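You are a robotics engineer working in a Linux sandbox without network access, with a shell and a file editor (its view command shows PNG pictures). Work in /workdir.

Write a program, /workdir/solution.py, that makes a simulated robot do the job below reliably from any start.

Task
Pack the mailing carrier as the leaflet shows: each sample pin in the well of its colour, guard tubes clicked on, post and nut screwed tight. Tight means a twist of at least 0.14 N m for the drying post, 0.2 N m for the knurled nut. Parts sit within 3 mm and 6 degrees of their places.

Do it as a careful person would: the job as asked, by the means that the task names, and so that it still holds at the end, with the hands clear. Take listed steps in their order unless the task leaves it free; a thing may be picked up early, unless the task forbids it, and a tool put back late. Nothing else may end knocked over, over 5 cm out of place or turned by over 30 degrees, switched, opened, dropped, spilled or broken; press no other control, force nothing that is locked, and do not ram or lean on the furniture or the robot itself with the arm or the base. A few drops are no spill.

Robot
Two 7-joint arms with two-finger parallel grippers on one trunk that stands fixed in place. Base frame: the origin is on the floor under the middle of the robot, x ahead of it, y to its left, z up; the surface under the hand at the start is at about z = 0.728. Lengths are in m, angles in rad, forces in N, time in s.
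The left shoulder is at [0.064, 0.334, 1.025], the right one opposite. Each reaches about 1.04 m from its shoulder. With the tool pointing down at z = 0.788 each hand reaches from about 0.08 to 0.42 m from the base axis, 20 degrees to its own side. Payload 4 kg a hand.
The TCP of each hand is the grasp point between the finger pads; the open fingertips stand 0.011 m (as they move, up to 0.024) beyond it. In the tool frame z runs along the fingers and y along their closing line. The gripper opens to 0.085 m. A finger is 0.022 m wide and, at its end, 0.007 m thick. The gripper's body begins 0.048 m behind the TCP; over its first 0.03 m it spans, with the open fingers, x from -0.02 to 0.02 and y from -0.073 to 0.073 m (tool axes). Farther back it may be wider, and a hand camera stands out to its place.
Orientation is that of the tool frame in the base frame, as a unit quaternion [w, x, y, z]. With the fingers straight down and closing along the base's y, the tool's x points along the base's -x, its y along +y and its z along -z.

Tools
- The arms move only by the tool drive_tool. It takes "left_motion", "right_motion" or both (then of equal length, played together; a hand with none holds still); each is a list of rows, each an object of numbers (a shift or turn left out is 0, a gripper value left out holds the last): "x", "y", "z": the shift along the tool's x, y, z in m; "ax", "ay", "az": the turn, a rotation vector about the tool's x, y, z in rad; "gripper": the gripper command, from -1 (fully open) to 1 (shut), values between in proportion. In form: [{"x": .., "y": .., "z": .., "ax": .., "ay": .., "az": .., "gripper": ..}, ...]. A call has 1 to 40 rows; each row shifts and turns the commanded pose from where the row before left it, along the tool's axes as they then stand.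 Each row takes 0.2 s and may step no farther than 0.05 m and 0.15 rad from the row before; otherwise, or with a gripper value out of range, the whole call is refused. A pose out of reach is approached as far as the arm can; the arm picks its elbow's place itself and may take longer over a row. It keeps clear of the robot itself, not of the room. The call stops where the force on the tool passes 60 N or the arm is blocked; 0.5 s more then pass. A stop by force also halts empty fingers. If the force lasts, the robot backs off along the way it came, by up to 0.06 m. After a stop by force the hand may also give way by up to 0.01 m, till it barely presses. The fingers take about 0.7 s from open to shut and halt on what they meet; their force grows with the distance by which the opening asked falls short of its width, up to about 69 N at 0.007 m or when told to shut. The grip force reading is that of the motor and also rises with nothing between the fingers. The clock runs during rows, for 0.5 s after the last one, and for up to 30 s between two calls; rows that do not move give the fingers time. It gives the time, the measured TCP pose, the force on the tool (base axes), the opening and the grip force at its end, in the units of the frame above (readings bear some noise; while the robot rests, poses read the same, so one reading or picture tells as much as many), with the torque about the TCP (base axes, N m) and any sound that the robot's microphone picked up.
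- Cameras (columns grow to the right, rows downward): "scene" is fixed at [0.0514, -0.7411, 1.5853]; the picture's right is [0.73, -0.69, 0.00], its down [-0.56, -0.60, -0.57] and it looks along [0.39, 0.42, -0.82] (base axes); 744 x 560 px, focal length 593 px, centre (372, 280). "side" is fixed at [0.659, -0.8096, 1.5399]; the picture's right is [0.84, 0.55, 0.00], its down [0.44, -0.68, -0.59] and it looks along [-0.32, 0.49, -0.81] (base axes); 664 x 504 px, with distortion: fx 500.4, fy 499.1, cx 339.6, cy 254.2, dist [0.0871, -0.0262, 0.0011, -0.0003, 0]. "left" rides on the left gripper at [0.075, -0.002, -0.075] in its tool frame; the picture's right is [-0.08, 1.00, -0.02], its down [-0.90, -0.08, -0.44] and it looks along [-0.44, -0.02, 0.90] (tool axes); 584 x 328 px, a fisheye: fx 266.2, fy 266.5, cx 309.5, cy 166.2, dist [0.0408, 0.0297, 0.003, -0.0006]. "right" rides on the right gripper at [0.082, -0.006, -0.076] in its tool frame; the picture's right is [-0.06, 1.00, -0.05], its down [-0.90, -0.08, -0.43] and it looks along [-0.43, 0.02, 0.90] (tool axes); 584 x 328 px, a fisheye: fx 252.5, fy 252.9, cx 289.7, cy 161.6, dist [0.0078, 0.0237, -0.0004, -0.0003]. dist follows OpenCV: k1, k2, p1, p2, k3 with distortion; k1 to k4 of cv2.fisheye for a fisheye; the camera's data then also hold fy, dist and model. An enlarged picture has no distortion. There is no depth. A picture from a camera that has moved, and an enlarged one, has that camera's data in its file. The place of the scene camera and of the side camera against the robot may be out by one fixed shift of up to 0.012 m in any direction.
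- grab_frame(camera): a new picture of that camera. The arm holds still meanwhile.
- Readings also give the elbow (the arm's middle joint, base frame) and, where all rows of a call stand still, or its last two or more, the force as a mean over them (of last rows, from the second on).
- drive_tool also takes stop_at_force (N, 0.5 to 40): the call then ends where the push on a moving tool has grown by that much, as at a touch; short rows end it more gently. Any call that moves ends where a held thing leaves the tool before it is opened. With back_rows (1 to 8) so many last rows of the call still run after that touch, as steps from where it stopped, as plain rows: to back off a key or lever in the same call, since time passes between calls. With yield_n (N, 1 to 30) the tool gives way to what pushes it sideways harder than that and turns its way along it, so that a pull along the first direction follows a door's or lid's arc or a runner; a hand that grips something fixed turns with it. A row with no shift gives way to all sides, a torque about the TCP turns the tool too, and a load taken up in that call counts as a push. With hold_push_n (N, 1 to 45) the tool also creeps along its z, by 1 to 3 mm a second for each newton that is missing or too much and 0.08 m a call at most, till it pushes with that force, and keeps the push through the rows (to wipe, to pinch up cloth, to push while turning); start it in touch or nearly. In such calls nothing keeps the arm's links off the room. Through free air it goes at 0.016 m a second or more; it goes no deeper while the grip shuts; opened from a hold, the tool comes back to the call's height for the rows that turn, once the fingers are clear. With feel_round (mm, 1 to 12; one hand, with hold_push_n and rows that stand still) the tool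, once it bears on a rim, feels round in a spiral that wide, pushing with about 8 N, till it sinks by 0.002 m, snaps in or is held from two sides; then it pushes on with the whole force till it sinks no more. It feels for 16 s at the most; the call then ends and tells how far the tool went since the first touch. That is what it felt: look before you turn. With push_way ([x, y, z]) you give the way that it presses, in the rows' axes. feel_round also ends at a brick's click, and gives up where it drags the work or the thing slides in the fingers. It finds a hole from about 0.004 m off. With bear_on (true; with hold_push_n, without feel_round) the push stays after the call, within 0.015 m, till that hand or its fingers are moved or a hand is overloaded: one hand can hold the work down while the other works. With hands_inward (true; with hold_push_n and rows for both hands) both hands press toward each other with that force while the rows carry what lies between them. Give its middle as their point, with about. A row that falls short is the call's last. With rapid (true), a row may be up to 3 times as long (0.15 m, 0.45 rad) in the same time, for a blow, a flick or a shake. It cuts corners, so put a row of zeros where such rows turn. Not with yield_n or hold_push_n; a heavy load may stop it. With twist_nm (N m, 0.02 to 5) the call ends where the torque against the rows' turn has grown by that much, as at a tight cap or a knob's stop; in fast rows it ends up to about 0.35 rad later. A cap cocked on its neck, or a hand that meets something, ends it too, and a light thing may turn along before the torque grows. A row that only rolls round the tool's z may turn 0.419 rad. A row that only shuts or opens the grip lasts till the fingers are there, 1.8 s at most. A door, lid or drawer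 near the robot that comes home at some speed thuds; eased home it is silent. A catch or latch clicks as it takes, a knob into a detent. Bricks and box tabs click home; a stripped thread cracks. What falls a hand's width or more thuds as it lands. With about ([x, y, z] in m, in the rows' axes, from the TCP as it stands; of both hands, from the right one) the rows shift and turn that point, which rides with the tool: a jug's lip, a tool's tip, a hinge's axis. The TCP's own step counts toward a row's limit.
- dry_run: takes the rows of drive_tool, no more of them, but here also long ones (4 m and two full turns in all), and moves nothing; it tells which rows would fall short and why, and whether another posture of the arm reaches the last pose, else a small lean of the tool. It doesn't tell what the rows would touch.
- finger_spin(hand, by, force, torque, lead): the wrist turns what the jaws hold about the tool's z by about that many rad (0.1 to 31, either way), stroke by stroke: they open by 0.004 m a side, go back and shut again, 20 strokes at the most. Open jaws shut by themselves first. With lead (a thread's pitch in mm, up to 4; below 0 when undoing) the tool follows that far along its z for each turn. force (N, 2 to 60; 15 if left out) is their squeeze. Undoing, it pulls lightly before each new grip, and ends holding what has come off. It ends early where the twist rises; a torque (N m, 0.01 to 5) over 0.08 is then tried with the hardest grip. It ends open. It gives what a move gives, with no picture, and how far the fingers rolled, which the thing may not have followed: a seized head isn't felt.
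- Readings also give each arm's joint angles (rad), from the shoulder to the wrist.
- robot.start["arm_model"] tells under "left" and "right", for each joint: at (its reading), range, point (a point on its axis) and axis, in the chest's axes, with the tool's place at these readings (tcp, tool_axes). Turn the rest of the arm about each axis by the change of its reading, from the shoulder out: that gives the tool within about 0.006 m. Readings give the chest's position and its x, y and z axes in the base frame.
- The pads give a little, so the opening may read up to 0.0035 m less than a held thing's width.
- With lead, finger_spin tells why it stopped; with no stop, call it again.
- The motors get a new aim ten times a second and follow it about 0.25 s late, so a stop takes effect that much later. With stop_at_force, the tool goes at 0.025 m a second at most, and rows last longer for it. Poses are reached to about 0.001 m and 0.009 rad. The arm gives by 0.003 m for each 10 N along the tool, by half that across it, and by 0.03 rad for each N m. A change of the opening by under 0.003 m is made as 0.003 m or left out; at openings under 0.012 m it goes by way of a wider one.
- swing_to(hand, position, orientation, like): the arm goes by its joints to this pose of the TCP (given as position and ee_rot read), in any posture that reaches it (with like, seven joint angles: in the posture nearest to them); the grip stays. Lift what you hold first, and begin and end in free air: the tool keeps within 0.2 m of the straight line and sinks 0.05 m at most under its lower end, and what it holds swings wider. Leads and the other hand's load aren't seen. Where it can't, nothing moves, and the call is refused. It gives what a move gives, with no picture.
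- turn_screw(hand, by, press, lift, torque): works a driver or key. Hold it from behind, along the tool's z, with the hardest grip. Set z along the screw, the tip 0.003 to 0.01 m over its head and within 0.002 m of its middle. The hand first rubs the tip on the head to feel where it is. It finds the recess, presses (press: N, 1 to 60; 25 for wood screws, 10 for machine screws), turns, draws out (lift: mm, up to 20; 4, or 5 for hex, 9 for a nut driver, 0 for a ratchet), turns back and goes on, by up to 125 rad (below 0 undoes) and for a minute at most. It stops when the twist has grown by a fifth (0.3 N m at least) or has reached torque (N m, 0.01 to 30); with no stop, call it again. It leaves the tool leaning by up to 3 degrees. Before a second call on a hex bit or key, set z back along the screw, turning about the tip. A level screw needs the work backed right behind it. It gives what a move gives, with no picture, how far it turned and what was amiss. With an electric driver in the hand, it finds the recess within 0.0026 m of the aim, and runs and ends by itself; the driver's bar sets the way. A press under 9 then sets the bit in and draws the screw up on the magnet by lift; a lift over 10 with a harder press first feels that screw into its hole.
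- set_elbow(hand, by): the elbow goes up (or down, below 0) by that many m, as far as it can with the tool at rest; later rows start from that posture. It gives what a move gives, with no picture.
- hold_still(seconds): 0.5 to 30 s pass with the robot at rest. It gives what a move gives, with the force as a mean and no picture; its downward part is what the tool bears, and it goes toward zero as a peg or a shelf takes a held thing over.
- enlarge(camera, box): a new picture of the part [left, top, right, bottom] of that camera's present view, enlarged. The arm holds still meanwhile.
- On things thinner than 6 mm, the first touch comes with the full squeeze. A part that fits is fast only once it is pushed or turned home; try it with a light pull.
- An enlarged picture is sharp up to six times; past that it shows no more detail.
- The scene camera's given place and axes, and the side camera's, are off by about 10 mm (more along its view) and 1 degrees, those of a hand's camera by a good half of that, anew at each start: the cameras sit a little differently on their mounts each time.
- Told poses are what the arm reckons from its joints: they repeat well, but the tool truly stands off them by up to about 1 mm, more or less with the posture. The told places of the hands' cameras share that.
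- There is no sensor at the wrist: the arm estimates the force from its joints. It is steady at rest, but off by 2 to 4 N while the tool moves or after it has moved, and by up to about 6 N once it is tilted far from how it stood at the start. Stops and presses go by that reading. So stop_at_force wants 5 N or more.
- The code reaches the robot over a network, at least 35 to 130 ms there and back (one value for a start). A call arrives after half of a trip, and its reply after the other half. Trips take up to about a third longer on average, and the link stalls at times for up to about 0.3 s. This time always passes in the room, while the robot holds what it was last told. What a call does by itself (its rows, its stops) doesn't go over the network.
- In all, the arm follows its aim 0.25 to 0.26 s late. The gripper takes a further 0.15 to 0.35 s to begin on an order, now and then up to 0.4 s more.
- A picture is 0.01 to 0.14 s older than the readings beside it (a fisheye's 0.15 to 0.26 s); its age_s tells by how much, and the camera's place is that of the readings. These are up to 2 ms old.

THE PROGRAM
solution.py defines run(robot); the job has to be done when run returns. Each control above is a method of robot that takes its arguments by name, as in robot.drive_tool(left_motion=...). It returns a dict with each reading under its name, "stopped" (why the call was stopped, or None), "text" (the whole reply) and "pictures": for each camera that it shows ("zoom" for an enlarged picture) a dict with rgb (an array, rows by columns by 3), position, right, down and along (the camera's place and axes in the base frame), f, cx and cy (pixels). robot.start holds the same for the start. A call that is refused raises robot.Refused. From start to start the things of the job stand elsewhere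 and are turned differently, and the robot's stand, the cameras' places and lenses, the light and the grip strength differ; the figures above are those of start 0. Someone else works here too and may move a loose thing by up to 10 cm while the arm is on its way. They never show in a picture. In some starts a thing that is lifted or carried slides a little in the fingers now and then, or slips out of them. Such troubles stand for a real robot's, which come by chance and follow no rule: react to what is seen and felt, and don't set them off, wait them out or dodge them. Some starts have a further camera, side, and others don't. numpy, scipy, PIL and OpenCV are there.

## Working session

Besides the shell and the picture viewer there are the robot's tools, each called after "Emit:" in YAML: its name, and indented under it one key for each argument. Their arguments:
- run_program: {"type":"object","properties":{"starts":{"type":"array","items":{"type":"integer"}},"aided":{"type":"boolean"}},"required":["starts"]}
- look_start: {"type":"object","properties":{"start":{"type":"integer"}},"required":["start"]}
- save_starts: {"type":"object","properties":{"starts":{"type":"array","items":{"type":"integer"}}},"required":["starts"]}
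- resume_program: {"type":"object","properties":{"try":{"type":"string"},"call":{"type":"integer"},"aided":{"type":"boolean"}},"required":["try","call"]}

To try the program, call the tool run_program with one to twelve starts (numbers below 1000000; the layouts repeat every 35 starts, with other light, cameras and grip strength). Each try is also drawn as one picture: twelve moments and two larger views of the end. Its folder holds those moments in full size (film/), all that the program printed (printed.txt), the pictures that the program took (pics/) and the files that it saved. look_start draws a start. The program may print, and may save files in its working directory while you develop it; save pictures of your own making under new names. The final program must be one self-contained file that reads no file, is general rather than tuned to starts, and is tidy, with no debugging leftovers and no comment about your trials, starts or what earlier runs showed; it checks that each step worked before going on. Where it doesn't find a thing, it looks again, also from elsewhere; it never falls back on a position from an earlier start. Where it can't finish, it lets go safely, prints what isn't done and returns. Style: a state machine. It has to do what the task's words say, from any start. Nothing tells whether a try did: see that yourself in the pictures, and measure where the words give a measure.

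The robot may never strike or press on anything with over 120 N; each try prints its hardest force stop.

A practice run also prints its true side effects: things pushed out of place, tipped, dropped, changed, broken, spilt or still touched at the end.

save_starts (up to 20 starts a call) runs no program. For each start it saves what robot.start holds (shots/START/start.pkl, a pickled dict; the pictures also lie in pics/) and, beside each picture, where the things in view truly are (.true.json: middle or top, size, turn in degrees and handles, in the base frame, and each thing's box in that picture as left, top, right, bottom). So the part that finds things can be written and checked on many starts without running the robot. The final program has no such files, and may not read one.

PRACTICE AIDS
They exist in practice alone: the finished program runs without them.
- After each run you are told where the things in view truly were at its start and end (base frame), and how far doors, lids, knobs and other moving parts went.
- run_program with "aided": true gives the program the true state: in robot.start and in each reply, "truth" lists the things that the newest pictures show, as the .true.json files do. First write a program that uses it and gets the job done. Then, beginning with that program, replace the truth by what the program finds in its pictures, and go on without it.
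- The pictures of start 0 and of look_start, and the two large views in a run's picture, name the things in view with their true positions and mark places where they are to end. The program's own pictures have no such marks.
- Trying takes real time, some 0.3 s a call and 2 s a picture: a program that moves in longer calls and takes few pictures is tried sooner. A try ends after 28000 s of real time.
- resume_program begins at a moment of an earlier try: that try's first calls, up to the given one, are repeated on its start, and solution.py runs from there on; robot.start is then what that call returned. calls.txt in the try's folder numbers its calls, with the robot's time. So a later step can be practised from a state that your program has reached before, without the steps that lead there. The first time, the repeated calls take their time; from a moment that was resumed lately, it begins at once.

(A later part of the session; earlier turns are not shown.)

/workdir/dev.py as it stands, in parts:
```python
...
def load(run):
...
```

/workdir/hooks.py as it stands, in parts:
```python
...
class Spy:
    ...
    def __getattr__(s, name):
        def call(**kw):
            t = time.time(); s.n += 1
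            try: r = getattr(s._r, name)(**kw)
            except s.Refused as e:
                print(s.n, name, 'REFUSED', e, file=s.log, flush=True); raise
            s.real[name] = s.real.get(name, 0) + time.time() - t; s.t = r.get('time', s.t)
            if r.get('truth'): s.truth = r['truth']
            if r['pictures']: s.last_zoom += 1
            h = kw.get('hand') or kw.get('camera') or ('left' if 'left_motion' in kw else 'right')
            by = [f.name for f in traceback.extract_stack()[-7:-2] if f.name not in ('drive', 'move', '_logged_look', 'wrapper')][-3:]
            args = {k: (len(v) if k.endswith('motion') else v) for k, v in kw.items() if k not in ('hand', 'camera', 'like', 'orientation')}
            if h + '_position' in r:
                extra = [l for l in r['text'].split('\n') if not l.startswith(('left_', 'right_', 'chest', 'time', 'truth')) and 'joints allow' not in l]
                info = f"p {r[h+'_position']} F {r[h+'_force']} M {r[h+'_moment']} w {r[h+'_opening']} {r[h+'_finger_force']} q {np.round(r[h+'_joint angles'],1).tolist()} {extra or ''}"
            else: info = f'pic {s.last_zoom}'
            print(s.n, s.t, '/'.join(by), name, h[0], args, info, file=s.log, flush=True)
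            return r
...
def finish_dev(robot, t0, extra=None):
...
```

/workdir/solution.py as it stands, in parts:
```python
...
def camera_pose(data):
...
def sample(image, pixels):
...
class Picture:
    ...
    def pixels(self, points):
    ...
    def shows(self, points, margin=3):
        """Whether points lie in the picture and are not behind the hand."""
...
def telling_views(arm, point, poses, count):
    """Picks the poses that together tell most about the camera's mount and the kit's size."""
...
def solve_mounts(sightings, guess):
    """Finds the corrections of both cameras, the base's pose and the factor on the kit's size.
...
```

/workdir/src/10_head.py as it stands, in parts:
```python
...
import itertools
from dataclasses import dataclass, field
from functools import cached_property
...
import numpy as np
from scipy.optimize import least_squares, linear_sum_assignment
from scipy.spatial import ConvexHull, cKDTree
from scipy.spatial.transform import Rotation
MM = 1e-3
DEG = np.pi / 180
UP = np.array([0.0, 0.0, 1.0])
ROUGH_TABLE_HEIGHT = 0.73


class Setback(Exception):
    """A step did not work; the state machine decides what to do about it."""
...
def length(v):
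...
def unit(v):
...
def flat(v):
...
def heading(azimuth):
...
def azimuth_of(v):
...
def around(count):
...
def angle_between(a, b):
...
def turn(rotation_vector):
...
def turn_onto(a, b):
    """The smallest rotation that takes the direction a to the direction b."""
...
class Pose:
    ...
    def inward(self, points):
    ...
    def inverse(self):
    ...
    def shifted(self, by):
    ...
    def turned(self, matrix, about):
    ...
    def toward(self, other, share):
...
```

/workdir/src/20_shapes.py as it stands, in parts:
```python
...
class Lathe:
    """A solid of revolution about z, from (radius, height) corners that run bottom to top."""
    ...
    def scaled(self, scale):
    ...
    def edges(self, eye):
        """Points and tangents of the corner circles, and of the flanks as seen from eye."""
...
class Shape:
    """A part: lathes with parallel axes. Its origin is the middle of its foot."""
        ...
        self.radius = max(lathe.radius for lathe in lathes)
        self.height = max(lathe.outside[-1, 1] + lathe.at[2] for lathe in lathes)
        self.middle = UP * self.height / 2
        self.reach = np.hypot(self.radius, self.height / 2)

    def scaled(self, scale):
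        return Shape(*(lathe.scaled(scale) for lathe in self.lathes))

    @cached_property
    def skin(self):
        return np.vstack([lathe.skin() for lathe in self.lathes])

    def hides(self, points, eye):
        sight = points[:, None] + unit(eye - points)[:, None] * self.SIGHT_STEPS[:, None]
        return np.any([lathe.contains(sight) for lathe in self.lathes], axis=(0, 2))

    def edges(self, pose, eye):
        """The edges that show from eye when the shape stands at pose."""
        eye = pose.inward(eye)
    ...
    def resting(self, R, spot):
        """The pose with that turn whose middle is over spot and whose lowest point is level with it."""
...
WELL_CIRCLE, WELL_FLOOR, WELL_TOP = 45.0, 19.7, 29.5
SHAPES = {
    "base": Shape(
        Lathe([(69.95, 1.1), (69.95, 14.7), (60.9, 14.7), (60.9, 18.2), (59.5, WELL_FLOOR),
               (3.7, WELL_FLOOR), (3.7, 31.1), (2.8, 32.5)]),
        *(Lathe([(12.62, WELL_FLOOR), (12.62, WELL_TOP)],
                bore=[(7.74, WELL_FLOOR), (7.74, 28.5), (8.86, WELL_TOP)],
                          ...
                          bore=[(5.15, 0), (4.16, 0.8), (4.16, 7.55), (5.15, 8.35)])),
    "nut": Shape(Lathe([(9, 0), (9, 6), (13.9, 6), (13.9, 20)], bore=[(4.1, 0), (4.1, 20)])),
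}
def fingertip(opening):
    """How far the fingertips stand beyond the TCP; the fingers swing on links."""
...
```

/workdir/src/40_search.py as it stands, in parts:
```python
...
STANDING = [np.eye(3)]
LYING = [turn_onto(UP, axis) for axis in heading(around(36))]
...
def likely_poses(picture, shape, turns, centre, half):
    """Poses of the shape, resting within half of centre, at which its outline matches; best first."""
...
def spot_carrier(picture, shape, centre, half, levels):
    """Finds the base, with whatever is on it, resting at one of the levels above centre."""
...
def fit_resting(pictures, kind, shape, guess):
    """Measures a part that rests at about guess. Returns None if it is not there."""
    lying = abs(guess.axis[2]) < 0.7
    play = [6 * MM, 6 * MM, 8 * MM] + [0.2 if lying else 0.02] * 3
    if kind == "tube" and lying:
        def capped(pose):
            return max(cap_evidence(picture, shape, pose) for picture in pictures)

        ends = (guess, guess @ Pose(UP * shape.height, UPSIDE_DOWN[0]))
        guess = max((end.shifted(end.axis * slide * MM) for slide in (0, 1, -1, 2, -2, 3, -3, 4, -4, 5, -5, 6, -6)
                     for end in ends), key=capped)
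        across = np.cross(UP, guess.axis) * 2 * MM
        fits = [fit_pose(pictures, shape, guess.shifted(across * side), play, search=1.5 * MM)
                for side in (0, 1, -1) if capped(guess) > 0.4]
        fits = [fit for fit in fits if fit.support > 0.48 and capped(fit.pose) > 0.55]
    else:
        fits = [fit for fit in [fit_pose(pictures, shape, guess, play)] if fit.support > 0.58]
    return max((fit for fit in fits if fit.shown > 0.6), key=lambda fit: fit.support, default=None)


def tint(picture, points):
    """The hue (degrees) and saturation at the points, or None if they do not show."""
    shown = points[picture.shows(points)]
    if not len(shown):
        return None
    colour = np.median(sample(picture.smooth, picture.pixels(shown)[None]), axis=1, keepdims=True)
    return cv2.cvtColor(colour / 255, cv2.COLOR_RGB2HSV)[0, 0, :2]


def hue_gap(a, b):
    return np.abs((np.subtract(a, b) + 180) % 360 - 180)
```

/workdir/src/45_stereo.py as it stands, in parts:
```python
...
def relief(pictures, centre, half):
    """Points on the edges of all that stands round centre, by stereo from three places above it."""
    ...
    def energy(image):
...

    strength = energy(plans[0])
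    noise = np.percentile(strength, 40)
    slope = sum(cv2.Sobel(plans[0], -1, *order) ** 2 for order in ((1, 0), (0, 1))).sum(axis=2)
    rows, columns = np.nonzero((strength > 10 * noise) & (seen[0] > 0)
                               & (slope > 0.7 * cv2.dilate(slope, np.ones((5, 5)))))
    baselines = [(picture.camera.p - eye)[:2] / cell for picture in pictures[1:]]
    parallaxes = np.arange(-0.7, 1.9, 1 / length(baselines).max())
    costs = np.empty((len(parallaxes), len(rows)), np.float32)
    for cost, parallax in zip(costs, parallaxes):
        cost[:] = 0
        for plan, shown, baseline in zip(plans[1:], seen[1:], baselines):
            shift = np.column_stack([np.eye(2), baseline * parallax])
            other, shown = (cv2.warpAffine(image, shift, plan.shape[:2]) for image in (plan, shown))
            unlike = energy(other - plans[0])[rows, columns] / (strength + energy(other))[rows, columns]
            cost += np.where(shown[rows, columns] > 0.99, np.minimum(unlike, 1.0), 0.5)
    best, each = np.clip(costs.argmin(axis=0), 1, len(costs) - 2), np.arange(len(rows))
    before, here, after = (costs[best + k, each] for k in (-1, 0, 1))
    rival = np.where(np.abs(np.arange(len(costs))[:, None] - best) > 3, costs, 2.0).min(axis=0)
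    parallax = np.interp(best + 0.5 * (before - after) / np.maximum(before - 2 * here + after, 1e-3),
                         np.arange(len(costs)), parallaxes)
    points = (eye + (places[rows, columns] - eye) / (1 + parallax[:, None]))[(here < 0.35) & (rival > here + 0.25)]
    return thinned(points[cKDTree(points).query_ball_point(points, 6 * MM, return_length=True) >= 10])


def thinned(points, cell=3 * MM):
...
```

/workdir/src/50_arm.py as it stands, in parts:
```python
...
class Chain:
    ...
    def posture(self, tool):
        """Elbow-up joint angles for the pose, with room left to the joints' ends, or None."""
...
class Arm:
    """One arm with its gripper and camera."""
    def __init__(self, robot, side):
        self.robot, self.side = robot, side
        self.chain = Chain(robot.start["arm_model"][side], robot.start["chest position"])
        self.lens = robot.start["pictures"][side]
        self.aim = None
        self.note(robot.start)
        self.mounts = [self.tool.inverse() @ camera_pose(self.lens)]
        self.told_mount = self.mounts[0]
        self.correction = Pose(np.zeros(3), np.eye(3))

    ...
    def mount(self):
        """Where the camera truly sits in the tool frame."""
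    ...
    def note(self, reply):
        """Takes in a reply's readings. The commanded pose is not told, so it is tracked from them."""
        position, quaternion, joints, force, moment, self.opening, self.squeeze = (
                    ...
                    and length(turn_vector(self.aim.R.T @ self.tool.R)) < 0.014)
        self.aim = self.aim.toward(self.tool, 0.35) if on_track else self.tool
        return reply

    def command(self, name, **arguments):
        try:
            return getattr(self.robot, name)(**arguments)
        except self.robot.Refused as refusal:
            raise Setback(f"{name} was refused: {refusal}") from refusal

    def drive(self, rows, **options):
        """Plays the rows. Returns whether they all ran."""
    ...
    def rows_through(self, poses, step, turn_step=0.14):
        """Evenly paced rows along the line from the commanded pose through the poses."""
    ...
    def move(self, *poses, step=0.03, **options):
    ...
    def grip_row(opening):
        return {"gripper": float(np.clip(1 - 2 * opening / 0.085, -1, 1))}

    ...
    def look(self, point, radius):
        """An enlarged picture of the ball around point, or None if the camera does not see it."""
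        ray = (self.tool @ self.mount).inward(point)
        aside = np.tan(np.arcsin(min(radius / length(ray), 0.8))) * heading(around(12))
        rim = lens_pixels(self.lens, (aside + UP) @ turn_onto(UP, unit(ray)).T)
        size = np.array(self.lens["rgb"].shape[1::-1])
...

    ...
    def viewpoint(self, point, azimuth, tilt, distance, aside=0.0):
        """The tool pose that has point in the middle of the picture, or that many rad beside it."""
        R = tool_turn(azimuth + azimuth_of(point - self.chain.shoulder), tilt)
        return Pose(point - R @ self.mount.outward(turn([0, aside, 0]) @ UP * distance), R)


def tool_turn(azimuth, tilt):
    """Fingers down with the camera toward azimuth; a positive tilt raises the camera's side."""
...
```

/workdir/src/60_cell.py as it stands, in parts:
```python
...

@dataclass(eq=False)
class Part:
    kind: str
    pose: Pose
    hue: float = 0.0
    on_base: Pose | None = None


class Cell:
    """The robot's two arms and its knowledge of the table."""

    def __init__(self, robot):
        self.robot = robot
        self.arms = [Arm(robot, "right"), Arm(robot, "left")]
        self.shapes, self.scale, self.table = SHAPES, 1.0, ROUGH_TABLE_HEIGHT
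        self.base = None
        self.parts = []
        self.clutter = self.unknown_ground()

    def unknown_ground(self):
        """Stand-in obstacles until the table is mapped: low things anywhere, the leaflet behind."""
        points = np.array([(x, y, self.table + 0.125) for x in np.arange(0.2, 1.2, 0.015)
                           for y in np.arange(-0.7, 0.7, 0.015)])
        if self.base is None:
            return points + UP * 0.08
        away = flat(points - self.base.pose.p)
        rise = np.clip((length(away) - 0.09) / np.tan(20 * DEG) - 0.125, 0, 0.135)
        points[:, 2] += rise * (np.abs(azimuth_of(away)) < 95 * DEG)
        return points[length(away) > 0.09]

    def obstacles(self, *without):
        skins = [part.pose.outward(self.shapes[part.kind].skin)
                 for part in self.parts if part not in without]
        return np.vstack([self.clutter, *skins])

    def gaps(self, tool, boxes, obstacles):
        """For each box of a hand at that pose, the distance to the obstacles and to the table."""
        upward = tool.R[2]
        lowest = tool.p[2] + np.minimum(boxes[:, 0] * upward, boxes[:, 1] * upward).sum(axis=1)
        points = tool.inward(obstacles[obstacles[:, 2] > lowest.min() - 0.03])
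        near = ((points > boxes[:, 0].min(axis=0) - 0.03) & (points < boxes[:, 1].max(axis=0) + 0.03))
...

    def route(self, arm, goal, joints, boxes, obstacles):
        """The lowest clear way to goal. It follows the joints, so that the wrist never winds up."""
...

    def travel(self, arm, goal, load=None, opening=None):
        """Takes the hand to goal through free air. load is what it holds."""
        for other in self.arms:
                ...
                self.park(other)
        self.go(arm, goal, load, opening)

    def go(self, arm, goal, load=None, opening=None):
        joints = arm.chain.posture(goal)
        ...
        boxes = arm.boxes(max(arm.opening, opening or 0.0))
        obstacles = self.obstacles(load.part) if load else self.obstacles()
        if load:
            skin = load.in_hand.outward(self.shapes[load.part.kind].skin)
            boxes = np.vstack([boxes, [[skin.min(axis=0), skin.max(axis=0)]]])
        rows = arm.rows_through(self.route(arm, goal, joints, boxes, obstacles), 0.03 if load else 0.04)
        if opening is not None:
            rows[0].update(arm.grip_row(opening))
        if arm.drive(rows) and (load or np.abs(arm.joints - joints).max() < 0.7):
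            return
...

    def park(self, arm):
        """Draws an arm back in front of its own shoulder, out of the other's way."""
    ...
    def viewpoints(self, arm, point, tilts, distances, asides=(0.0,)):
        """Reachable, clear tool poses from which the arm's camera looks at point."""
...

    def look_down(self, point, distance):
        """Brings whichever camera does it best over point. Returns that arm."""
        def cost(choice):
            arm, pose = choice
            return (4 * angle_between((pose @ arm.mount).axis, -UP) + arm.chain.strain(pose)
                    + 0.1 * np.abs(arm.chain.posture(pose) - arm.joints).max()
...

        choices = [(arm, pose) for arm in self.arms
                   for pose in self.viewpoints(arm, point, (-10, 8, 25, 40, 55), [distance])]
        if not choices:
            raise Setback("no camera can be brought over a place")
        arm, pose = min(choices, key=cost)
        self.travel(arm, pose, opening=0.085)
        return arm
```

View /workdir/tmp/m.png

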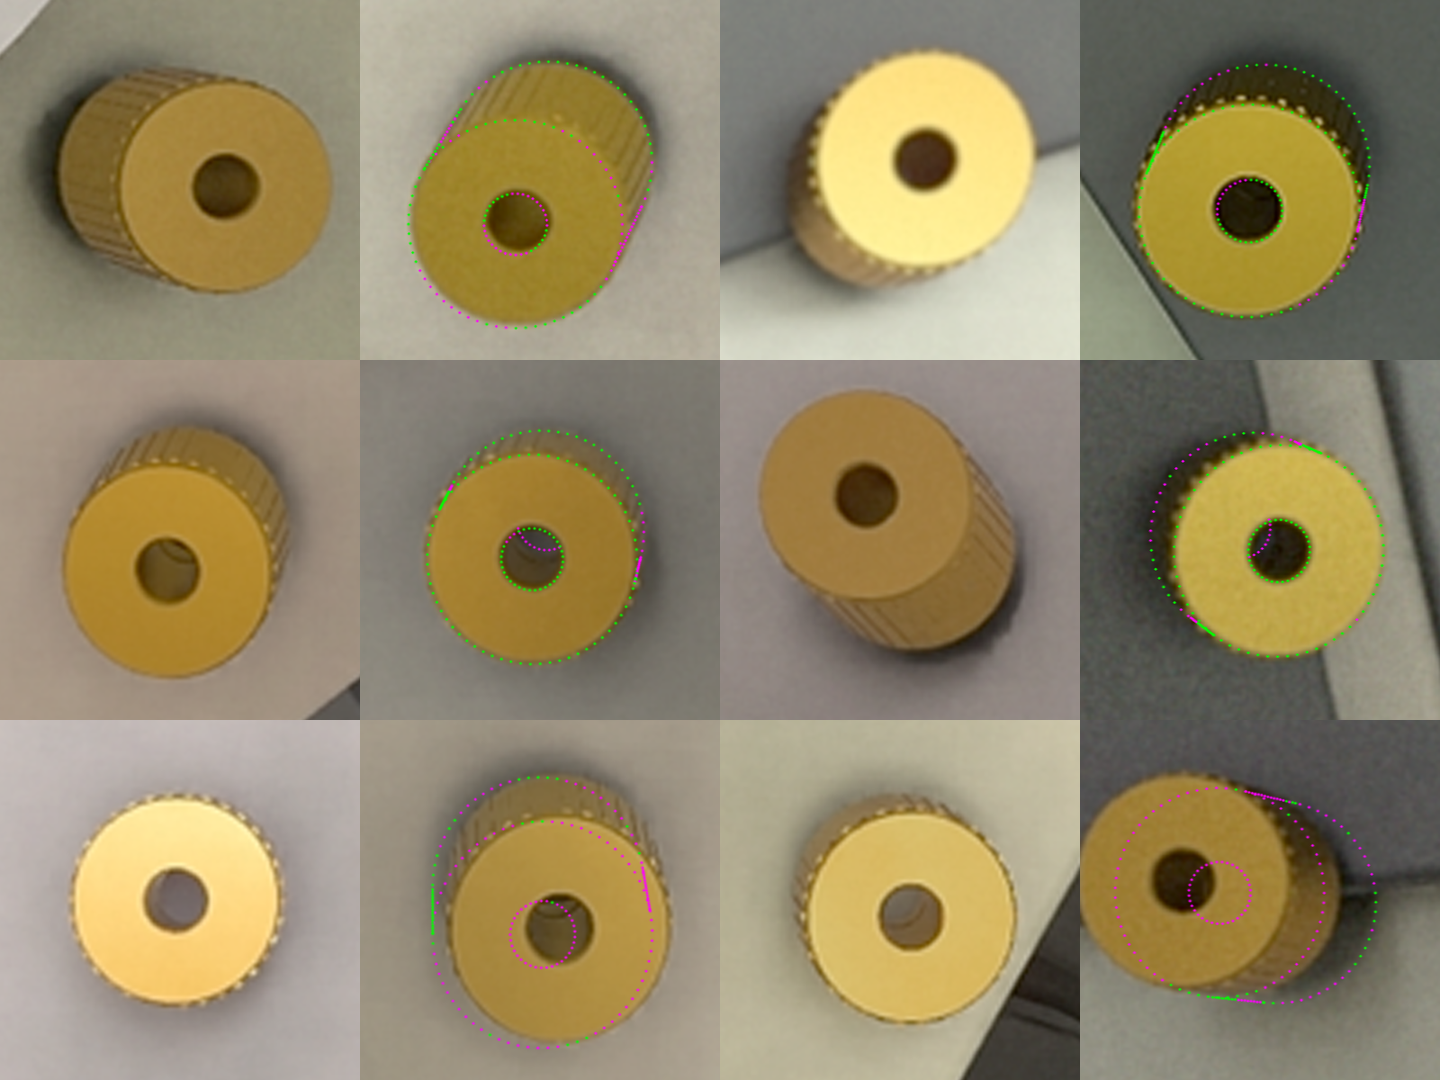

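```bash
cd /workdir && python3 - <<'EOF'
s=open('src/20_shapes.py').read()
s=s.replace('''Shape(Lathe([(9, 0), (9, 6), (13.9, 6), (13.9, 20)], bore=[(4.1, 0), (4.1, 20)]))''','''Shape(Lathe([(13.8, 0), (13.8, 16)], bore=[(4.2, 0), (4.2, 16)]))''')
s=s.replace('''    @cached_property
    def skin(self):
        return np.vstack([lathe.skin()''','''    def joined(self, other, at):
        return Shape(*self.lathes, *(Lathe(lathe.outside, lathe.bore, lathe.at + at, 1.0)
                                     for lathe in other.lathes))

    @cached_property
    def skin(self):
        return np.vstack([lathe.skin()''')
open('src/20_shapes.py','w').write(s)

s=open('src/40_search.py').read()
a=s.index('def tint'); b=s.index('def hue_gap')
s=s[:a]+'''def tint(picture, shape, pose, points):
    """The hue (degrees) and saturation of those of the shape's points that show; NaN if none does."""
    points = pose.outward(points[~shape.hides(points, pose.inward(picture.camera.p))])
    points = points[picture.shows(points)]
    if len(points) < 5:
        return np.nan, np.nan
    hue, saturation, _ = cv2.cvtColor(sample(picture.smooth, picture.pixels(points)[None]) / 255,
                                      cv2.COLOR_RGB2HSV)[0].T
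    vivid = saturation >= np.median(saturation)
    return middle_hue(hue[vivid]), float(np.median(saturation[vivid]))


def middle_hue(hues):
    """The median of hues, with the seam of the colour circle laid at cyan, which no part has."""
    return np.nanmedian((np.asarray(hues) + 180) % 360 - 180, axis=0)


def well_hues(picture, shape, pose):
    return np.array([tint(picture, shape, pose, well.skin())[0] for well in shape.lathes[1:7]])


'''+s[b:]
s=s.replace('fit.support > 0.48 and','fit.support > 0.5 and')
a=s.index('    lying = abs(guess.axis[2])'); b=s.index('    if kind == "tube" and lying')
s=s[:a]+'''    lying = abs(guess.axis[2]) < 0.7
    play = [6 * MM, 6 * MM, 8 * MM, 0.2, 0.2, 0.2]
'''+s[b:]
s=s.replace('''        fits = [fit for fit in [fit_pose(pictures, shape, guess, play)] if fit.support > 0.58]
''','''        fit = fit_pose(pictures, shape, guess, play)
        if not lying:
            plumb = guess.turned(turn_onto(guess.axis, UP * np.sign(guess.axis[2])), guess.outward(shape.middle))
            level = fit_pose(pictures, shape, plumb, play[:3] + [1e-4] * 3)
            fit = level if level.support > fit.support - 0.07 else fit
        fits = [fit] if fit.support > 0.58 else []
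''')
open('src/40_search.py','w').write(s)

s=open('src/45_stereo.py').read()
a=s.index('    costs = np.empty'); b=s.index('    best, each')
s=s[:a]+'''    costs = np.empty((len(parallaxes), len(rows)), np.float32)
    for cost, parallax in zip(costs, parallaxes):
        total, views = 0.05, 0.05
        for plan, shown, baseline in zip(plans[1:], seen[1:], baselines):
            shift = np.column_stack([np.eye(2), baseline * parallax])
            other, shown = (cv2.warpAffine(image, shift, plan.shape[:2]) for image in (plan, shown))
            unlike = energy(other - plans[0])[rows, columns] / (strength + energy(other))[rows, columns]
            total += np.minimum(unlike, 1.0) * (shown[rows, columns] > 0.99)
            views += shown[rows, columns] > 0.99
        cost[:] = total / views
'''+s[b:]
s=s.replace("(here < 0.35) & (rival > here + 0.25)","(here < 0.22) & (rival > here + 0.13)")
s+='''def leaflet_sheet(points, table):
    """Finds the leaning sheet among the points. Returns points all over it and its level direction."""
    high = points[points[:, 2] > table + 0.03]
    if len(high) < 60:
        return None
    triples = np.random.default_rng(0).choice(high, (400, 3))
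    normals = unit(np.cross(triples[:, 1] - triples[:, 0], triples[:, 2] - triples[:, 0]))
    near = np.abs(high @ normals.T - (triples[:, 0] * normals).sum(axis=1)) < 4 * MM
    near &= (np.abs(normals[:, 2]) > 0.1) & (np.abs(normals[:, 2]) < 0.8)
    sheet = high[near[:, near.sum(axis=0).argmax()]]
    if len(sheet) < 60:
        return None
    middle = sheet.mean(axis=0)
    normal = np.linalg.svd(sheet - middle, full_matrices=False)[2][2]
    along = unit(np.cross(normal, UP))
    slope = np.cross(along, normal)
    spread = np.sort((sheet - middle) @ along)
    run = max(np.split(spread, np.nonzero(np.diff(spread) > 0.04)[0] + 1), key=len)
    return np.array([middle + along * side + slope * (table + height - middle[2]) / slope[2]
                     for side in np.arange(run[0] - 0.02, run[-1] + 0.025, 0.01)
                     for height in np.arange(0.004, LEAFLET_HEIGHT, 0.008)]), along


'''
open('src/45_stereo.py','w').write(s)
s=open('src/10_head.py').read()
s=s.replace("ROUGH_TABLE_HEIGHT = 0.73\n","ROUGH_TABLE_HEIGHT = 0.73\nLEAFLET_HEIGHT = 0.27\nWIDE_OPEN = 0.085\n")
open('src/10_head.py','w').write(s)

s=open('src/50_arm.py').read()
s=s.replace('''        self.aim = None
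        self.note(robot.start)
''','''        self.aim = self.load = self.in_hand = None
        self.note(robot.start)
''')
s=s.replace('''        self.aim = self.aim.toward(self.tool, 0.35) if on_track else self.tool
        return reply
''','''        self.aim = self.aim.toward(self.tool, 0.35) if on_track else self.tool
        self.settled = False
        return reply

    def settle(self):
        if not self.settled:
            self.note(self.command("hold_still", seconds=0.5))
            self.settled = True
''')
s=s.replace('''        ray = (self.tool @ self.mount).inward(point)
''','''        self.settle()
        ray = (self.tool @ self.mount).inward(point)
''')
s=s.replace("opening / 0.085","opening / WIDE_OPEN")
s=s.replace('''that has point in the middle of the picture, or that many rad beside it."""''','''that shows point clear of the fingers, aside rad off the picture's middle."""''')
s=s.replace("turn([0, aside, 0]) @ UP","turn([0.18, aside, 0]) @ UP")
open('src/50_arm.py','w').write(s)

s=open('src/60_cell.py').read()
a=s.index('@dataclass(eq=False)'); b=s.index('    def gaps')
s=s[:a]+'''@dataclass(eq=False)
class Part:
    """A loose part. well is, for a pin, the number of the well of its colour."""
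    kind: str
    shape: Shape
    pose: Pose
    well: int | None = None

    @property
    def middle(self):
        return self.pose.outward(self.shape.middle)

    @property
    def skin(self):
        return self.pose.outward(self.shape.skin)

    def envelops(self, points, margin):
        local = self.pose.inward(points) - self.shape.middle
        return ((length(flat(local)) < self.shape.radius + margin)
                & (np.abs(local[..., 2]) < self.shape.height / 2 + 2 * margin))


class Cell:
    """The robot's two arms and its knowledge of the table."""

    def __init__(self, robot):
        self.arms = [Arm(robot, "right"), Arm(robot, "left")]
        self.table = ROUGH_TABLE_HEIGHT
        self.carrier = None
        self.parts = []
        self.clutter = self.unknown_ground()

    def unknown_ground(self):
        """Stand-in obstacles until the table is mapped: low things anywhere, the leaflet behind."""
        points = np.array([(x, y, self.table + 0.125) for x in np.arange(0.2, 1.2, 0.015)
                           for y in np.arange(-0.7, 0.7, 0.015)])
        if self.carrier is None:
            return points + UP * 0.08
        away = flat(points - self.carrier.pose.p)
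        rise = np.clip((length(away) - 0.09) / np.tan(20 * DEG), 0.125, LEAFLET_HEIGHT) - 0.125
        points[:, 2] += rise * (np.abs(azimuth_of(away)) < 95 * DEG)
        return points[length(away) > 0.09]

    def obstacles(self, without=None):
        return np.vstack([self.clutter] + [part.skin for part in (self.carrier, *self.parts)
                                           if part and part is not without])

'''+s[b:]
s=s.replace('''    def travel(self, arm, goal, load=None, opening=None):
        """Takes the hand to goal through free air. load is what it holds."""''','''    def travel(self, arm, goal, opening=None):
        """Takes the hand to goal through free air, with the other arm out of the way."""''')
s=s.replace("self.go(arm, goal, load, opening)","self.go(arm, goal, opening)").replace("def go(self, arm, goal, load=None, opening=None)","def go(self, arm, goal, opening=None)")
s=s.replace('''        obstacles = self.obstacles(load.part) if load else self.obstacles()
        if load:
            skin = load.in_hand.outward(self.shapes[load.part.kind].skin)''','''        if arm.load:
            skin = arm.in_hand.outward(arm.load.shape.skin)''')
s=s.replace("rows = arm.rows_through(self.route(arm, goal, joints, boxes, obstacles), 0.03 if load else 0.04)","route = self.route(arm, goal, joints, boxes, self.obstacles(arm.load))\n        rows = arm.rows_through(route, 0.03 if arm.load else 0.04)")
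s=s.replace("and (load or np.abs","and (arm.load or np.abs")
s=s.replace('''    def look_down(self, point, distance):
        """Brings whichever camera does it best over point. Returns that arm."""''','''    def look_down(self, point, distance):
        """Brings whichever camera does it best over point. Returns that arm, or None if none can."""''')
s=s.replace('''for arm in self.arms
                   for pose in self.viewpoints(arm, point, (-10, 8, 25, 40, 55), [distance])]
        if not choices:
            raise Setback("no camera can be brought over a place")''','''for arm in self.arms if not (arm.load and arm.load.kind == "cover")
                   for pose in self.viewpoints(arm, point, (-15, 0, 15, 30, 45), [distance])]
        if not choices:
            return None''')
s=s.replace("angle_between((pose @ arm.mount).axis, -UP)","angle_between(pose.outward(arm.mount.p) - point, UP)")
s=s.replace("self.travel(arm, pose, opening=0.085)","self.travel(arm, pose, None if arm.load else WIDE_OPEN)")
open('src/60_cell.py','w').write(s)
EOF
cat > src/75_survey.py <<'EOF'
# ---------------------------------------------------------------------------------------------
# Keeping track of the loose parts
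# ---------------------------------------------------------------------------------------------

class Survey:
    """Looks for the loose parts and maps the table round them."""

    HEIGHT, PITCH, TILE = 0.43, 0.23, 0.085

    def __init__(self, cell, shapes, hues, steps):
        self.cell, self.shapes, self.hues, self.steps = cell, shapes, hues, steps
        self.edges = np.empty((0, 3))
        self.sheet, self.along = np.empty((0, 3)), np.array([0.0, 1.0, 0.0])
        self.mapped = []
        self.fallen = set()

    def needed(self, kind, well):
        return sum(step.takes(kind, well) for step in self.steps)

    def missing(self):
        return [step for step in self.steps if self.needed(step.kind, step.well)
                > sum(step.takes(part.kind, part.well) for part in self.cell.parts)]

    def examine(self, arm, pictures, kind, guess):
        """Returns the support for a part of that kind at about guess, and the part; or None."""
        shape = self.shapes[kind]
        fit = fit_resting(pictures, kind, shape, guess)
        if fit is None:
            return None
        hue, saturation = tint(pictures[-1], shape, fit.pose, shape.skin)
        own_hue, least_saturation = COLOURS.get(kind, (None, 0.0))
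        if not saturation >= least_saturation or (own_hue is not None and hue_gap(hue, own_hue) > 20):
            return None
        well = int(hue_gap(hue, self.hues[arm]).argmin()) if kind == "pin" else None
        return fit.support, Part(kind, shape, fit.pose, well)

    def guesses(self, picture, kind, centre, half):
        turns = [LYING if kind == "tube" else STANDING]
        if kind in self.fallen:
            turns = [STANDING, LYING]
        level = UP * (self.cell.table + (0.012 if kind == "post" else 0.004))
        for choice in turns:
            for _, guess in likely_poses(picture, self.shapes[kind], choice, flat(centre) + level, half)[:25]:
                sight = np.linspace(guess.outward(self.shapes[kind].middle), picture.camera.p, 60)
                on_leaflet = len(self.sheet) and cKDTree(self.sheet).query(sight)[0].min() < 7 * MM
                if not on_leaflet and not self.cell.carrier.envelops(sight, 0.0).any():
                    yield guess

    def scan(self, arm, centre, half):
        """Looks at the square round centre and notes the parts that show there."""
        picture = arm.look(flat(centre) + UP * (self.cell.table + 0.02), 1.25 * half + 0.015)
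        if picture is None:
            return
        finds = [self.examine(arm, [picture], kind, guess) for kind in {step.kind for step in self.steps}
                 for guess in self.guesses(picture, kind, centre, half)]
        seen = []
        for _, part in sorted(filter(None, finds), key=lambda find: -find[0]):
            sight = part.middle + unit(picture.camera.p - part.middle) * np.arange(-0.12, 0.12, 0.003)[:, None]
            if not any(other.envelops(sight, -1 * MM).any() for other in seen if other.kind != "cover"):
                seen.append(self.note(part, seen))

    def note(self, part, seen=()):
        """Enters a part. Where there are more of its sort than needed, the nearest was moved here."""
        alike = [other for other in self.cell.parts if (other.kind, other.well) == (part.kind, part.well)]
        held = [arm.load for arm in self.cell.arms]
        nearest = min((other for other in alike if other not in held and other not in seen),
                      key=lambda other: length(other.middle - part.middle), default=None)
        full = len(alike) >= self.needed(part.kind, part.well)
        if nearest and (full or length(nearest.middle - part.middle) < 0.016):
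            nearest.pose, part = part.pose, nearest
        elif not full:
            self.cell.parts.append(part)
        self.redraw()
        return part

    def redraw(self):
        """Makes the map of the clutter: all edges that are no part's, and the whole leaflet."""
        for part in (self.cell.carrier, *self.cell.parts):
            self.edges = self.edges[~part.envelops(self.edges, 5 * MM)]
        self.cell.clutter = np.vstack([self.edges[self.edges[:, 2] > self.cell.table + 4 * MM], self.sheet])

    def map_from(self, arm, centre, half):
        """Takes two small steps aside, and adds to the map what the three views show."""
        pictures, home = [arm.look(centre, half)], arm.aim
        for side in (-30 * DEG, 30 * DEG):
            arm.move(home.shifted(0.07 * heading(azimuth_of(arm.chain.shoulder - home.p) + side)))
            pictures.append(arm.look(centre, half))
        if all(pictures):
            self.edges = thinned(np.vstack([self.edges, relief(pictures, centre, half)]))
            self.redraw()
            self.sheet, self.along = leaflet_sheet(self.edges, self.cell.table) or (self.sheet, self.along)
            self.redraw()

    def stations(self, centre, shift):
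        """Places in front of the leaflet to look down on, nearest to centre first."""
        ahead = np.cross(self.along, UP) * np.sign(self.along[1])
        base = flat(self.cell.carrier.pose.p) + UP * self.cell.table
        places = [base + self.PITCH * ((across + shift) * self.along + (row + shift) * ahead)
                  for across in range(-2, 3) for row in (0, -1, -2)]
        return sorted((place for place in places if place[0] > 0.12),
                      key=lambda place: np.hypot((place - centre) @ self.along, 1.5 * (place - centre) @ ahead))

    def unmapped(self, point):
        return all(length(flat(point - place)) > 0.17 for place in self.mapped)

    def visit(self, place):
        place = flat(place) + UP * self.cell.table
        arm = self.cell.look_down(place, self.HEIGHT)
        if arm:
            for corner in heading(around(4) + 45 * DEG):
                self.scan(arm, place + corner * self.TILE * np.sqrt(2), self.TILE + 0.01)
        if self.unmapped(place):
            self.mapped.append(place)
            if arm:
                self.map_from(arm, place, 0.24)


EOF
cat > src/80_plan.py <<'EOF'
# ---------------------------------------------------------------------------------------------
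# The steps of the job, and how to take hold of a part for one
# ---------------------------------------------------------------------------------------------

@dataclass(frozen=True)
class Handling:
    """How a kind of part is handled. Lengths are in mm, heights from the part's foot."""
    width: float
    lowest_pad: float
    pinch_lying: float
    squeeze: float
    entry: float
    tilt_at_seat: float


HANDLING = {
    "pin": Handling(width=22.5, lowest_pad=11.5, pinch_lying=15, squeeze=4, entry=10, tilt_at_seat=21),
    "tube": Handling(width=22.4, lowest_pad=13, pinch_lying=20, squeeze=5, entry=8, tilt_at_seat=21),
    "post": Handling(width=24.3, lowest_pad=55, pinch_lying=55, squeeze=5, entry=13, tilt_at_seat=1),
    "cover": Handling(width=35, lowest_pad=78.5, pinch_lying=85, squeeze=7, entry=60, tilt_at_seat=41),
    "washer": Handling(width=26, lowest_pad=1.5, pinch_lying=4, squeeze=3, entry=22, tilt_at_seat=11),
    "nut": Handling(width=28, lowest_pad=4, pinch_lying=8, squeeze=5, entry=14, tilt_at_seat=1),
}
COLOURS = {"pin": (None, 0.17), "washer": (10, 0.35), "nut": (45, 0.3)}
LEAST_TWIST = {"post": 0.14, "nut": 0.2}


@dataclass(eq=False)
class Step:
    """A part of that kind goes onto the carrier, with its foot at seat."""
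    kind: str
    seat: np.ndarray
    well: int | None = None

    def takes(self, kind, well):
        return (self.kind, self.well) == (kind, well)


def leaflet_steps(scale):
    wells = WELL_CIRCLE * heading(around(6))
    seats = ([("pin", well + UP * WELL_FLOOR, number) for number, well in enumerate(wells)]
             + [("tube", well + UP * 39.4, None) for well in wells]
             + [(kind, UP * height, None) for kind, height in
                (("post", WELL_FLOOR), ("cover", 14.7), ("washer", 107.3), ("nut", 115.65))])
    return [Step(kind, seat * scale * MM, well) for kind, seat, well in seats]


@dataclass
class Grip:
    """A way to take a part: the tool's pose, the part's width between the jaws and their opening."""
    tool: Pose
    width: float
    tilt: float
    opening: float = 0.0
    arm: Arm | None = None
    cost: float = np.inf


@dataclass
class Plan:
    """Take part with grip and bring the tool to goal: at the seat of step or, with none, on the table."""
    part: Part
    grip: Grip
    goal: Pose
    step: Step | None
    cost: float


class Planner:
    def __init__(self, cell, scale):
        self.cell, self.mm = cell, scale * MM
        self.free_places = []

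    def grips(self, part):
        """All ways to take the part, as lists of those that hold it alike."""
        rule, axis = HANDLING[part.kind], part.pose.axis

        def grip(R, point, bite, width, tilt):
            return Grip(Pose(point + R[:, 2] * (bite - fingertip(width)), R), width, tilt)

        if abs(axis[2]) > 0.7:
            upward = axis * np.sign(axis[2])
            lowest = rule.lowest_pad * self.mm if axis[2] > 0 else part.shape.height - rule.lowest_pad * self.mm
            for tilt in np.array([0, 10, -10, 20, -20, 30, 40] if axis[2] > 0 else [-30, 55]) * DEG:
                rise = 4 * MM * np.cos(tilt) + 11 * MM * abs(np.sin(tilt))
                point = part.pose.outward(UP * lowest) + upward * rise
                yield [grip(turn_onto(UP, upward) @ tool_turn(azimuth, tilt), point, 4 * MM,
                            rule.width * self.mm, tilt) for azimuth in around(24)]
            return
        for quarter, tilt in itertools.product(range(4), np.array([0, 15, 30, -22, -29, -35, 45, 55]) * DEG):
            endwise = quarter % 2
            if endwise and (part.kind != "tube" or not 0 <= tilt < 40 * DEG):
                continue
            point = part.middle if endwise else part.pose.outward(UP * rule.pinch_lying * self.mm)
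            bite = min((part.shape.radius - 1.5 * MM - 11 * MM * abs(np.sin(tilt))) / np.cos(tilt), 6 * MM)
            yield [grip(tool_turn(azimuth_of(axis) + quarter * 90 * DEG, tilt), point, bite,
                        part.shape.height if endwise else rule.width * self.mm, tilt)]

    def pose_cost(self, arm, tool, opening, obstacles, lift):
        """How awkward and how tight it is to bring the tool down by lift to that pose."""
        strain = arm.chain.strain(tool, tool.shifted(UP * lift))
        if strain == np.inf:
            return strain
        boxes = arm.boxes(opening)
        gaps, heights = self.cell.gaps(tool, boxes, obstacles)
        for height in np.arange(0.025, lift + 0.02, 0.03) if gaps.min() > 0 else ():
            gaps = np.minimum(gaps, self.cell.gaps(tool.shifted(UP * height), boxes, obstacles)[0])
        fingers, rest = gaps[:4].min() / MM, min(gaps[4:].min(), heights[4:].min()) / MM
        if fingers < 0.4 or rest < 3:
            return np.inf
        return strain + 3 / fingers + 8 / rest + 0.03 * abs(arm.chain.posture(tool)[6])

    def best_grip(self, arm, grips, obstacles):
        for slack, extra in ((12 * MM, 0.0), (6 * MM, 1.5)):
            best = min((replace(grip, arm=arm, opening=grip.width + slack, cost=extra + 2 * abs(grip.tilt)
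                                + self.pose_cost(arm, grip.tool, grip.width + slack, obstacles, HOVER))
                        for grip in grips), key=lambda grip: grip.cost)
            if best.cost < np.inf:
                return best
        return None

    def best_goal(self, arm, part, in_hand, opening, poses, lift):
        """The cost and the tool pose of the best way to bring the held part down to one of the poses."""
        obstacles = self.cell.obstacles(part)
        tools = [pose @ in_hand.inverse() for pose in poses]
        return min(((self.pose_cost(arm, tool, opening, obstacles, lift), tool) for tool in tools),
                   key=lambda pair: pair[0], default=(np.inf, None))

    def seat_goal(self, arm, part, in_hand, opening, step):
        seat, upright = self.cell.carrier.pose.outward(step.seat), turn_onto(part.pose.axis, UP) @ part.pose.R
        return self.best_goal(arm, part, in_hand, opening,
                              [Pose(seat, turn(UP * yaw) @ upright) for yaw in around(18)], self.clear_height(step))

    def clear_height(self, step):
        """How high over its seat a part is clear of all that is on the carrier."""
        return self.cell.carrier.shape.height - step.seat[2] + 0.012

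    def rest_places(self, part):
        """The best few of the places where parts have stood that are free now."""
        others = cKDTree(flat(self.cell.obstacles(part)))
        rooms = [others.query(flat(place))[0] - part.shape.radius for place in self.free_places]
        ranked = sorted(zip(rooms, self.free_places), key=lambda pair: length(
            pair[1] - self.cell.carrier.pose.p) - 4 * min(pair[0], 0.04))
        return [place for room, place in ranked if room > 0.008][:4]

    def table_goal(self, arm, part, in_hand, opening, axis):
        """Like best_goal, for setting the part down on a free place, upright or with a level axis."""
        R = turn_onto(part.pose.axis, axis) @ part.pose.R
        goals = []
        for rank, place in enumerate(self.rest_places(part)):
            poses = [part.shape.resting(turn(UP * yaw) @ R, place) for yaw in around(18)]
            cost, tool = self.best_goal(arm, part, in_hand, opening,
                                        [pose for pose in poses if self.handy(pose)], HOVER)
            goals.append((cost + 0.25 * rank, tool))
        return min(goals, key=lambda goal: goal[0], default=(np.inf, None))

    def handy(self, pose):
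        """Whether an arm that reaches the carrier could take a part at that pose, to stand it up."""
        lean = 0.0 if pose.axis[2] > 0.7 else -29 * DEG
        for arm in self.cell.arms:
            outward = [azimuth_of(p - arm.chain.shoulder) for p in (pose.p, self.cell.carrier.pose.p)]
            taking = Pose(pose.p + UP * 0.08, tool_turn(azimuth_of(pose.axis) if lean else outward[0], lean))
            fitting = Pose(self.cell.carrier.pose.p + UP * 0.12, tool_turn(outward[1], -lean))
            if arm.chain.strain(taking, fitting) < 1.2:
                return True
        return False

    def plan(self, part, steps, arms):
        """The best way to get the part onto a seat, else upright on the table, else lying more handily."""
        obstacles, rule = self.cell.obstacles(part), HANDLING[part.kind]
        families = [(angle_between(grips[0].tool.axis, -part.pose.axis) / DEG, grips) for grips in self.grips(part)]
        for stage, most_tilt in enumerate((rule.tilt_at_seat if steps else -1, 70, 160)):
            plans = []
            for (tilt, grips), arm in itertools.product(families, arms):
                hopeless = plans and min(plan.cost for plan in plans) < 2 * abs(grips[0].tilt) + 1.2 + 10 * stage
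                grip = None if tilt > most_tilt or hopeless else self.best_grip(arm, grips, obstacles)
                if grip is None:
                    continue
                holding = arm, part, grip.tool.inverse() @ part.pose, grip.opening
                level = unit(flat(part.pose.axis + (grip.tool.axis if part.pose.axis[2] < -0.7 else 0)))
                for step in steps if stage == 0 else [None]:
                    cost, goal = (self.seat_goal(*holding, step) if step else
                                  self.table_goal(*holding, UP if stage == 1 else level))
                    if cost < np.inf:
                        far = length(flat(arm.tool.p - self.cell.carrier.pose.p))
                        plans.append(Plan(part, grip, goal, step, 10 * stage + grip.cost + cost + far))
            if plans or (stage == 1 and part.pose.axis[2] > 0.7):
                return min(plans, key=lambda plan: plan.cost, default=None)
        return None


EOF
sed -i 's/from dataclasses import dataclass, field/from dataclasses import dataclass, replace/; s/^WIDE_OPEN = 0.085/WIDE_OPEN = 0.085\nHOVER = 0.07/; s/import least_squares, linear_sum_assignment/import least_squares/; s/import ConvexHull, cKDTree/import cKDTree/' src/10_head.py
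cat > src/90_machine.py <<'EOF'
# ---------------------------------------------------------------------------------------------
# The state machine
# ---------------------------------------------------------------------------------------------

class Packer:
    """Each state is a method that does its piece, checks it and returns the next state."""

    def __init__(self, robot):
        self.cell = Cell(robot)
        self.steps = leaflet_steps(1.0)
        self.survey = self.planner = self.plan = None
        self.last_seen = None
        self.setbacks = 0

    def run(self):
        state = self.find_base
        while state:
            try:
                state = state()
            except Setback as setback:
                print(f"{state.__name__}: {setback}")
                self.setbacks += 1
                state = self.recover if self.setbacks < 5 else None

    @property
    def arm(self):
        return self.plan.grip.arm

    def find_base(self):
        cell = self.cell
        between = flat(np.mean([arm.chain.shoulder for arm in cell.arms], axis=0)) + [0.52, 0, cell.table]
        for offset in ((0, 0, 0), (0, -0.24, 0), (0, 0.24, 0), (-0.2, 0.12, 0), (-0.2, -0.12, 0), (0.12, 0, 0)):
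            arm = cell.look_down(between + offset, 0.45)
            picture = arm and arm.look(between + offset, 0.23)
            pose = picture and spot_carrier(picture, SHAPES["base"], between + offset, 0.18,
                                            np.arange(-0.05, 0.06, 0.01))
            if pose:
                cell.carrier = Part("base", SHAPES["base"], pose)
                cell.clutter = cell.unknown_ground()
                return self.calibrate
        raise Setback("the carrier base was not found")

    def calibrate(self):
        cell = self.cell
        shape, guess, middle = cell.carrier.shape, cell.carrier.pose, cell.carrier.middle
        sightings, hues = {arm: [] for arm in cell.arms}, {arm: [] for arm in cell.arms}
        for arm in sorted(cell.arms, key=lambda arm: length(arm.tool.p - middle)):
            poses = cell.viewpoints(arm, middle, (-25, -5, 15, 35), (0.23, 0.3, 0.4), (-0.3, 0.3))
            for pose in telling_views(arm, middle, poses, 7):
                cell.travel(arm, pose)
                picture = arm.look(middle, 0.085)
                found = picture and spot_carrier(picture, shape, guess.p, 0.04, np.arange(-0.03, 0.035, 0.01))
                if found:
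                    sixths = np.round(azimuth_of((found.R.T @ guess.R)[:, 0]) / (60 * DEG))
                    found = found @ Pose(np.zeros(3), turn(UP * sixths * 60 * DEG))
                    sightings[arm].append((camera_pose(picture.data), picture.camera.inverse() @ found))
                    hues[arm].append(well_hues(picture, shape, found))
            if len(sightings[arm]) < 4:
                raise Setback("the base could not be measured from enough sides")
        corrections, pose, scale = solve_mounts(list(sightings.values()), guess)
        for arm, correction in zip(cell.arms, corrections):
            arm.correction = correction
        shapes = {kind: shape.scaled(scale) for kind, shape in SHAPES.items()}
        cell.carrier, cell.table = Part("base", shapes["base"], pose), pose.p[2]
        self.steps = leaflet_steps(scale)
        self.planner = Planner(cell, scale)
        self.survey = Survey(cell, shapes, {arm: middle_hue(seen) for arm, seen in hues.items()}, self.steps)
        return self.take_stock

    def take_stock(self):
        cell, survey = self.cell, self.survey
        behind = cell.carrier.pose.p + [0.1, 0, 0]
        arm = cell.look_down(behind, 0.55)
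        if arm:
            survey.map_from(arm, behind, 0.33)
        for place in survey.stations(cell.carrier.pose.p - [0.08, 0, 0], 0.0):
            survey.visit(place)
            if not survey.missing():
                break
        return self.choose

    def due(self):
        return [step for step in self.steps if step.kind == self.steps[0].kind]

    def choose(self):
        if not self.steps:
            return self.finish
        cell = self.cell
        parts = [part for part in cell.parts if part.kind == self.steps[0].kind]
        parts.sort(key=lambda part: (part.pose.axis[2] < 0.7, length(part.middle - cell.carrier.middle)))
        plans = []
        for part in parts:
            if self.survey.unmapped(part.middle):
                self.survey.visit(part.middle)
                return self.choose
            plans += filter(None, [self.plan_for(part, cell.arms)])
            if plans and plans[-1].cost % 10 < 5 and plans[-1].cost < 20:
                break
        if not plans:
            return self.search
        self.plan = min(plans, key=lambda plan: plan.cost)
        return self.approach

    def plan_for(self, part, arms):
        steps = [step for step in self.due() if step.takes(part.kind, part.well)]
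        farthest = max(steps, key=lambda step: self.cell.carrier.pose.outward(step.seat)[0])
        return self.planner.plan(part, [farthest], arms)

    def search(self):
        kind = self.steps[0].kind
        self.survey.fallen.add(kind)
        known = [part for part in self.cell.parts if part.kind == kind]
        if known and not any(step.kind == kind for step in self.survey.missing()):
            self.survey.visit(known[0].middle)
            raise Setback(f"there is no way to take the {kind}")
        centre = self.cell.carrier.pose.p if self.last_seen is None else self.last_seen
        for place in [centre, *self.survey.stations(centre, 0.0), *self.survey.stations(centre, 0.5)]:
            self.survey.visit(place)
            if sum(part.kind == kind for part in self.cell.parts) > len(known):
                return self.choose
        raise Setback(f"no {kind} was found")

    def lose(self, part):
        self.last_seen = part.middle
        if part in self.cell.parts:
            self.cell.parts.remove(part)

    def approach(self):
        arm, part, grip = self.arm, self.plan.part, self.plan.grip
        self.cell.travel(arm, grip.tool.shifted(UP * HOVER), grip.opening)
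        picture = arm.look(part.middle, part.shape.reach + 0.012)
        found = picture and self.survey.examine(arm, [picture], part.kind, part.pose)
        if not found or not self.survey.needed(part.kind, found[1].well):
            self.lose(part)
            raise Setback(f"the {part.kind} is not where it was")
        part.pose, part.well = found[1].pose, found[1].well
        plan = self.plan_for(part, [arm])
        if plan is None:
            raise Setback(f"the {part.kind} cannot be taken as planned")
        self.plan, self.first_look = plan, picture
        return self.take

    def take(self):
        arm, part, grip = self.arm, self.plan.part, self.plan.grip
        self.cell.travel(arm, grip.tool.shifted(UP * HOVER), grip.opening)
        arm.move(grip.tool.shifted(UP * 0.03), step=0.015)
        picture = arm.look(part.middle, part.shape.reach + 0.008)
        fit = picture and fit_resting([picture], part.kind, part.shape, part.pose)
        if not fit or length(fit.pose.p - part.pose.p) > 4 * MM:
            raise Setback(f"the {part.kind} has shifted")
        shift = fit.pose.outward(part.shape.middle) - part.middle
        part.pose = fit.pose
        goal = grip.tool.shifted(shift)
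        arm.move(goal.shifted(UP * 0.025), goal, step=0.005, stop_at_force=7)
        if length(arm.tool.p - goal.p) > 3 * MM:
            raise Setback("the fingers met something")
        arm.grip(grip.width - HANDLING[part.kind].squeeze * MM)
        if abs(arm.opening - grip.width + 1 * MM) > 2.5 * MM:
            raise Setback(f"the {part.kind} is not between the fingers")
        foot = part.skin[:, 2].min()
        if abs(foot - self.cell.table) < 3 * MM and all(length(flat(part.middle - p)) > 0.02 for p in self.planner.free_places):
            self.planner.free_places.append(flat(part.middle) + UP * foot)
        arm.load, arm.in_hand = part, arm.tool.inverse() @ part.pose
        return self.carry

    def measure_load(self):
        arm, part = self.arm, self.arm.load
        part.pose = arm.tool @ arm.in_hand
        picture = arm.look(part.middle, part.shape.reach + 0.008)
        fit = fit_pose([picture], part.shape, picture.tool @ arm.in_hand,
                       [4 * MM, 1 * MM, 4 * MM, 0.01, 0.2, 0.01], picture.tool.R)
        if fit.support < 0.45:
            raise Setback(f"the {part.kind} does not show in the fingers")
        arm.in_hand, part.pose = picture.tool.inverse() @ fit.pose, fit.pose

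    def measure_carrier(self):
        arm, carrier = self.arm, self.cell.carrier
        picture = arm.look(carrier.middle, carrier.shape.reach)
        screens = [(arm.load.shape, arm.load.pose)] if arm.load and arm.load.kind != "cover" else []
        fit = fit_pose([picture], carrier.shape, carrier.pose, [5 * MM, 5 * MM, 2 * MM, 1e-5, 1e-5, 0.1],
                       screens=screens)
        if fit.support < 0.35:
            raise Setback("the carrier is not where it was")
        carrier.pose = fit.pose

    def carry(self):
        arm, step = self.arm, self.plan.step
        if not arm.rise(0.04, step=0.012):
            raise Setback(arm.reply["stopped"])
        self.measure_load()
        self.cell.travel(arm, self.plan.goal.shifted(UP * (self.planner.clear_height(step) if step else 0.03)))
        return self.insert if step else self.set_down

    def tool_for(self, foot):
        """The tool pose at which the held part stands upright on foot."""
        held = self.arm.tool @ self.arm.in_hand
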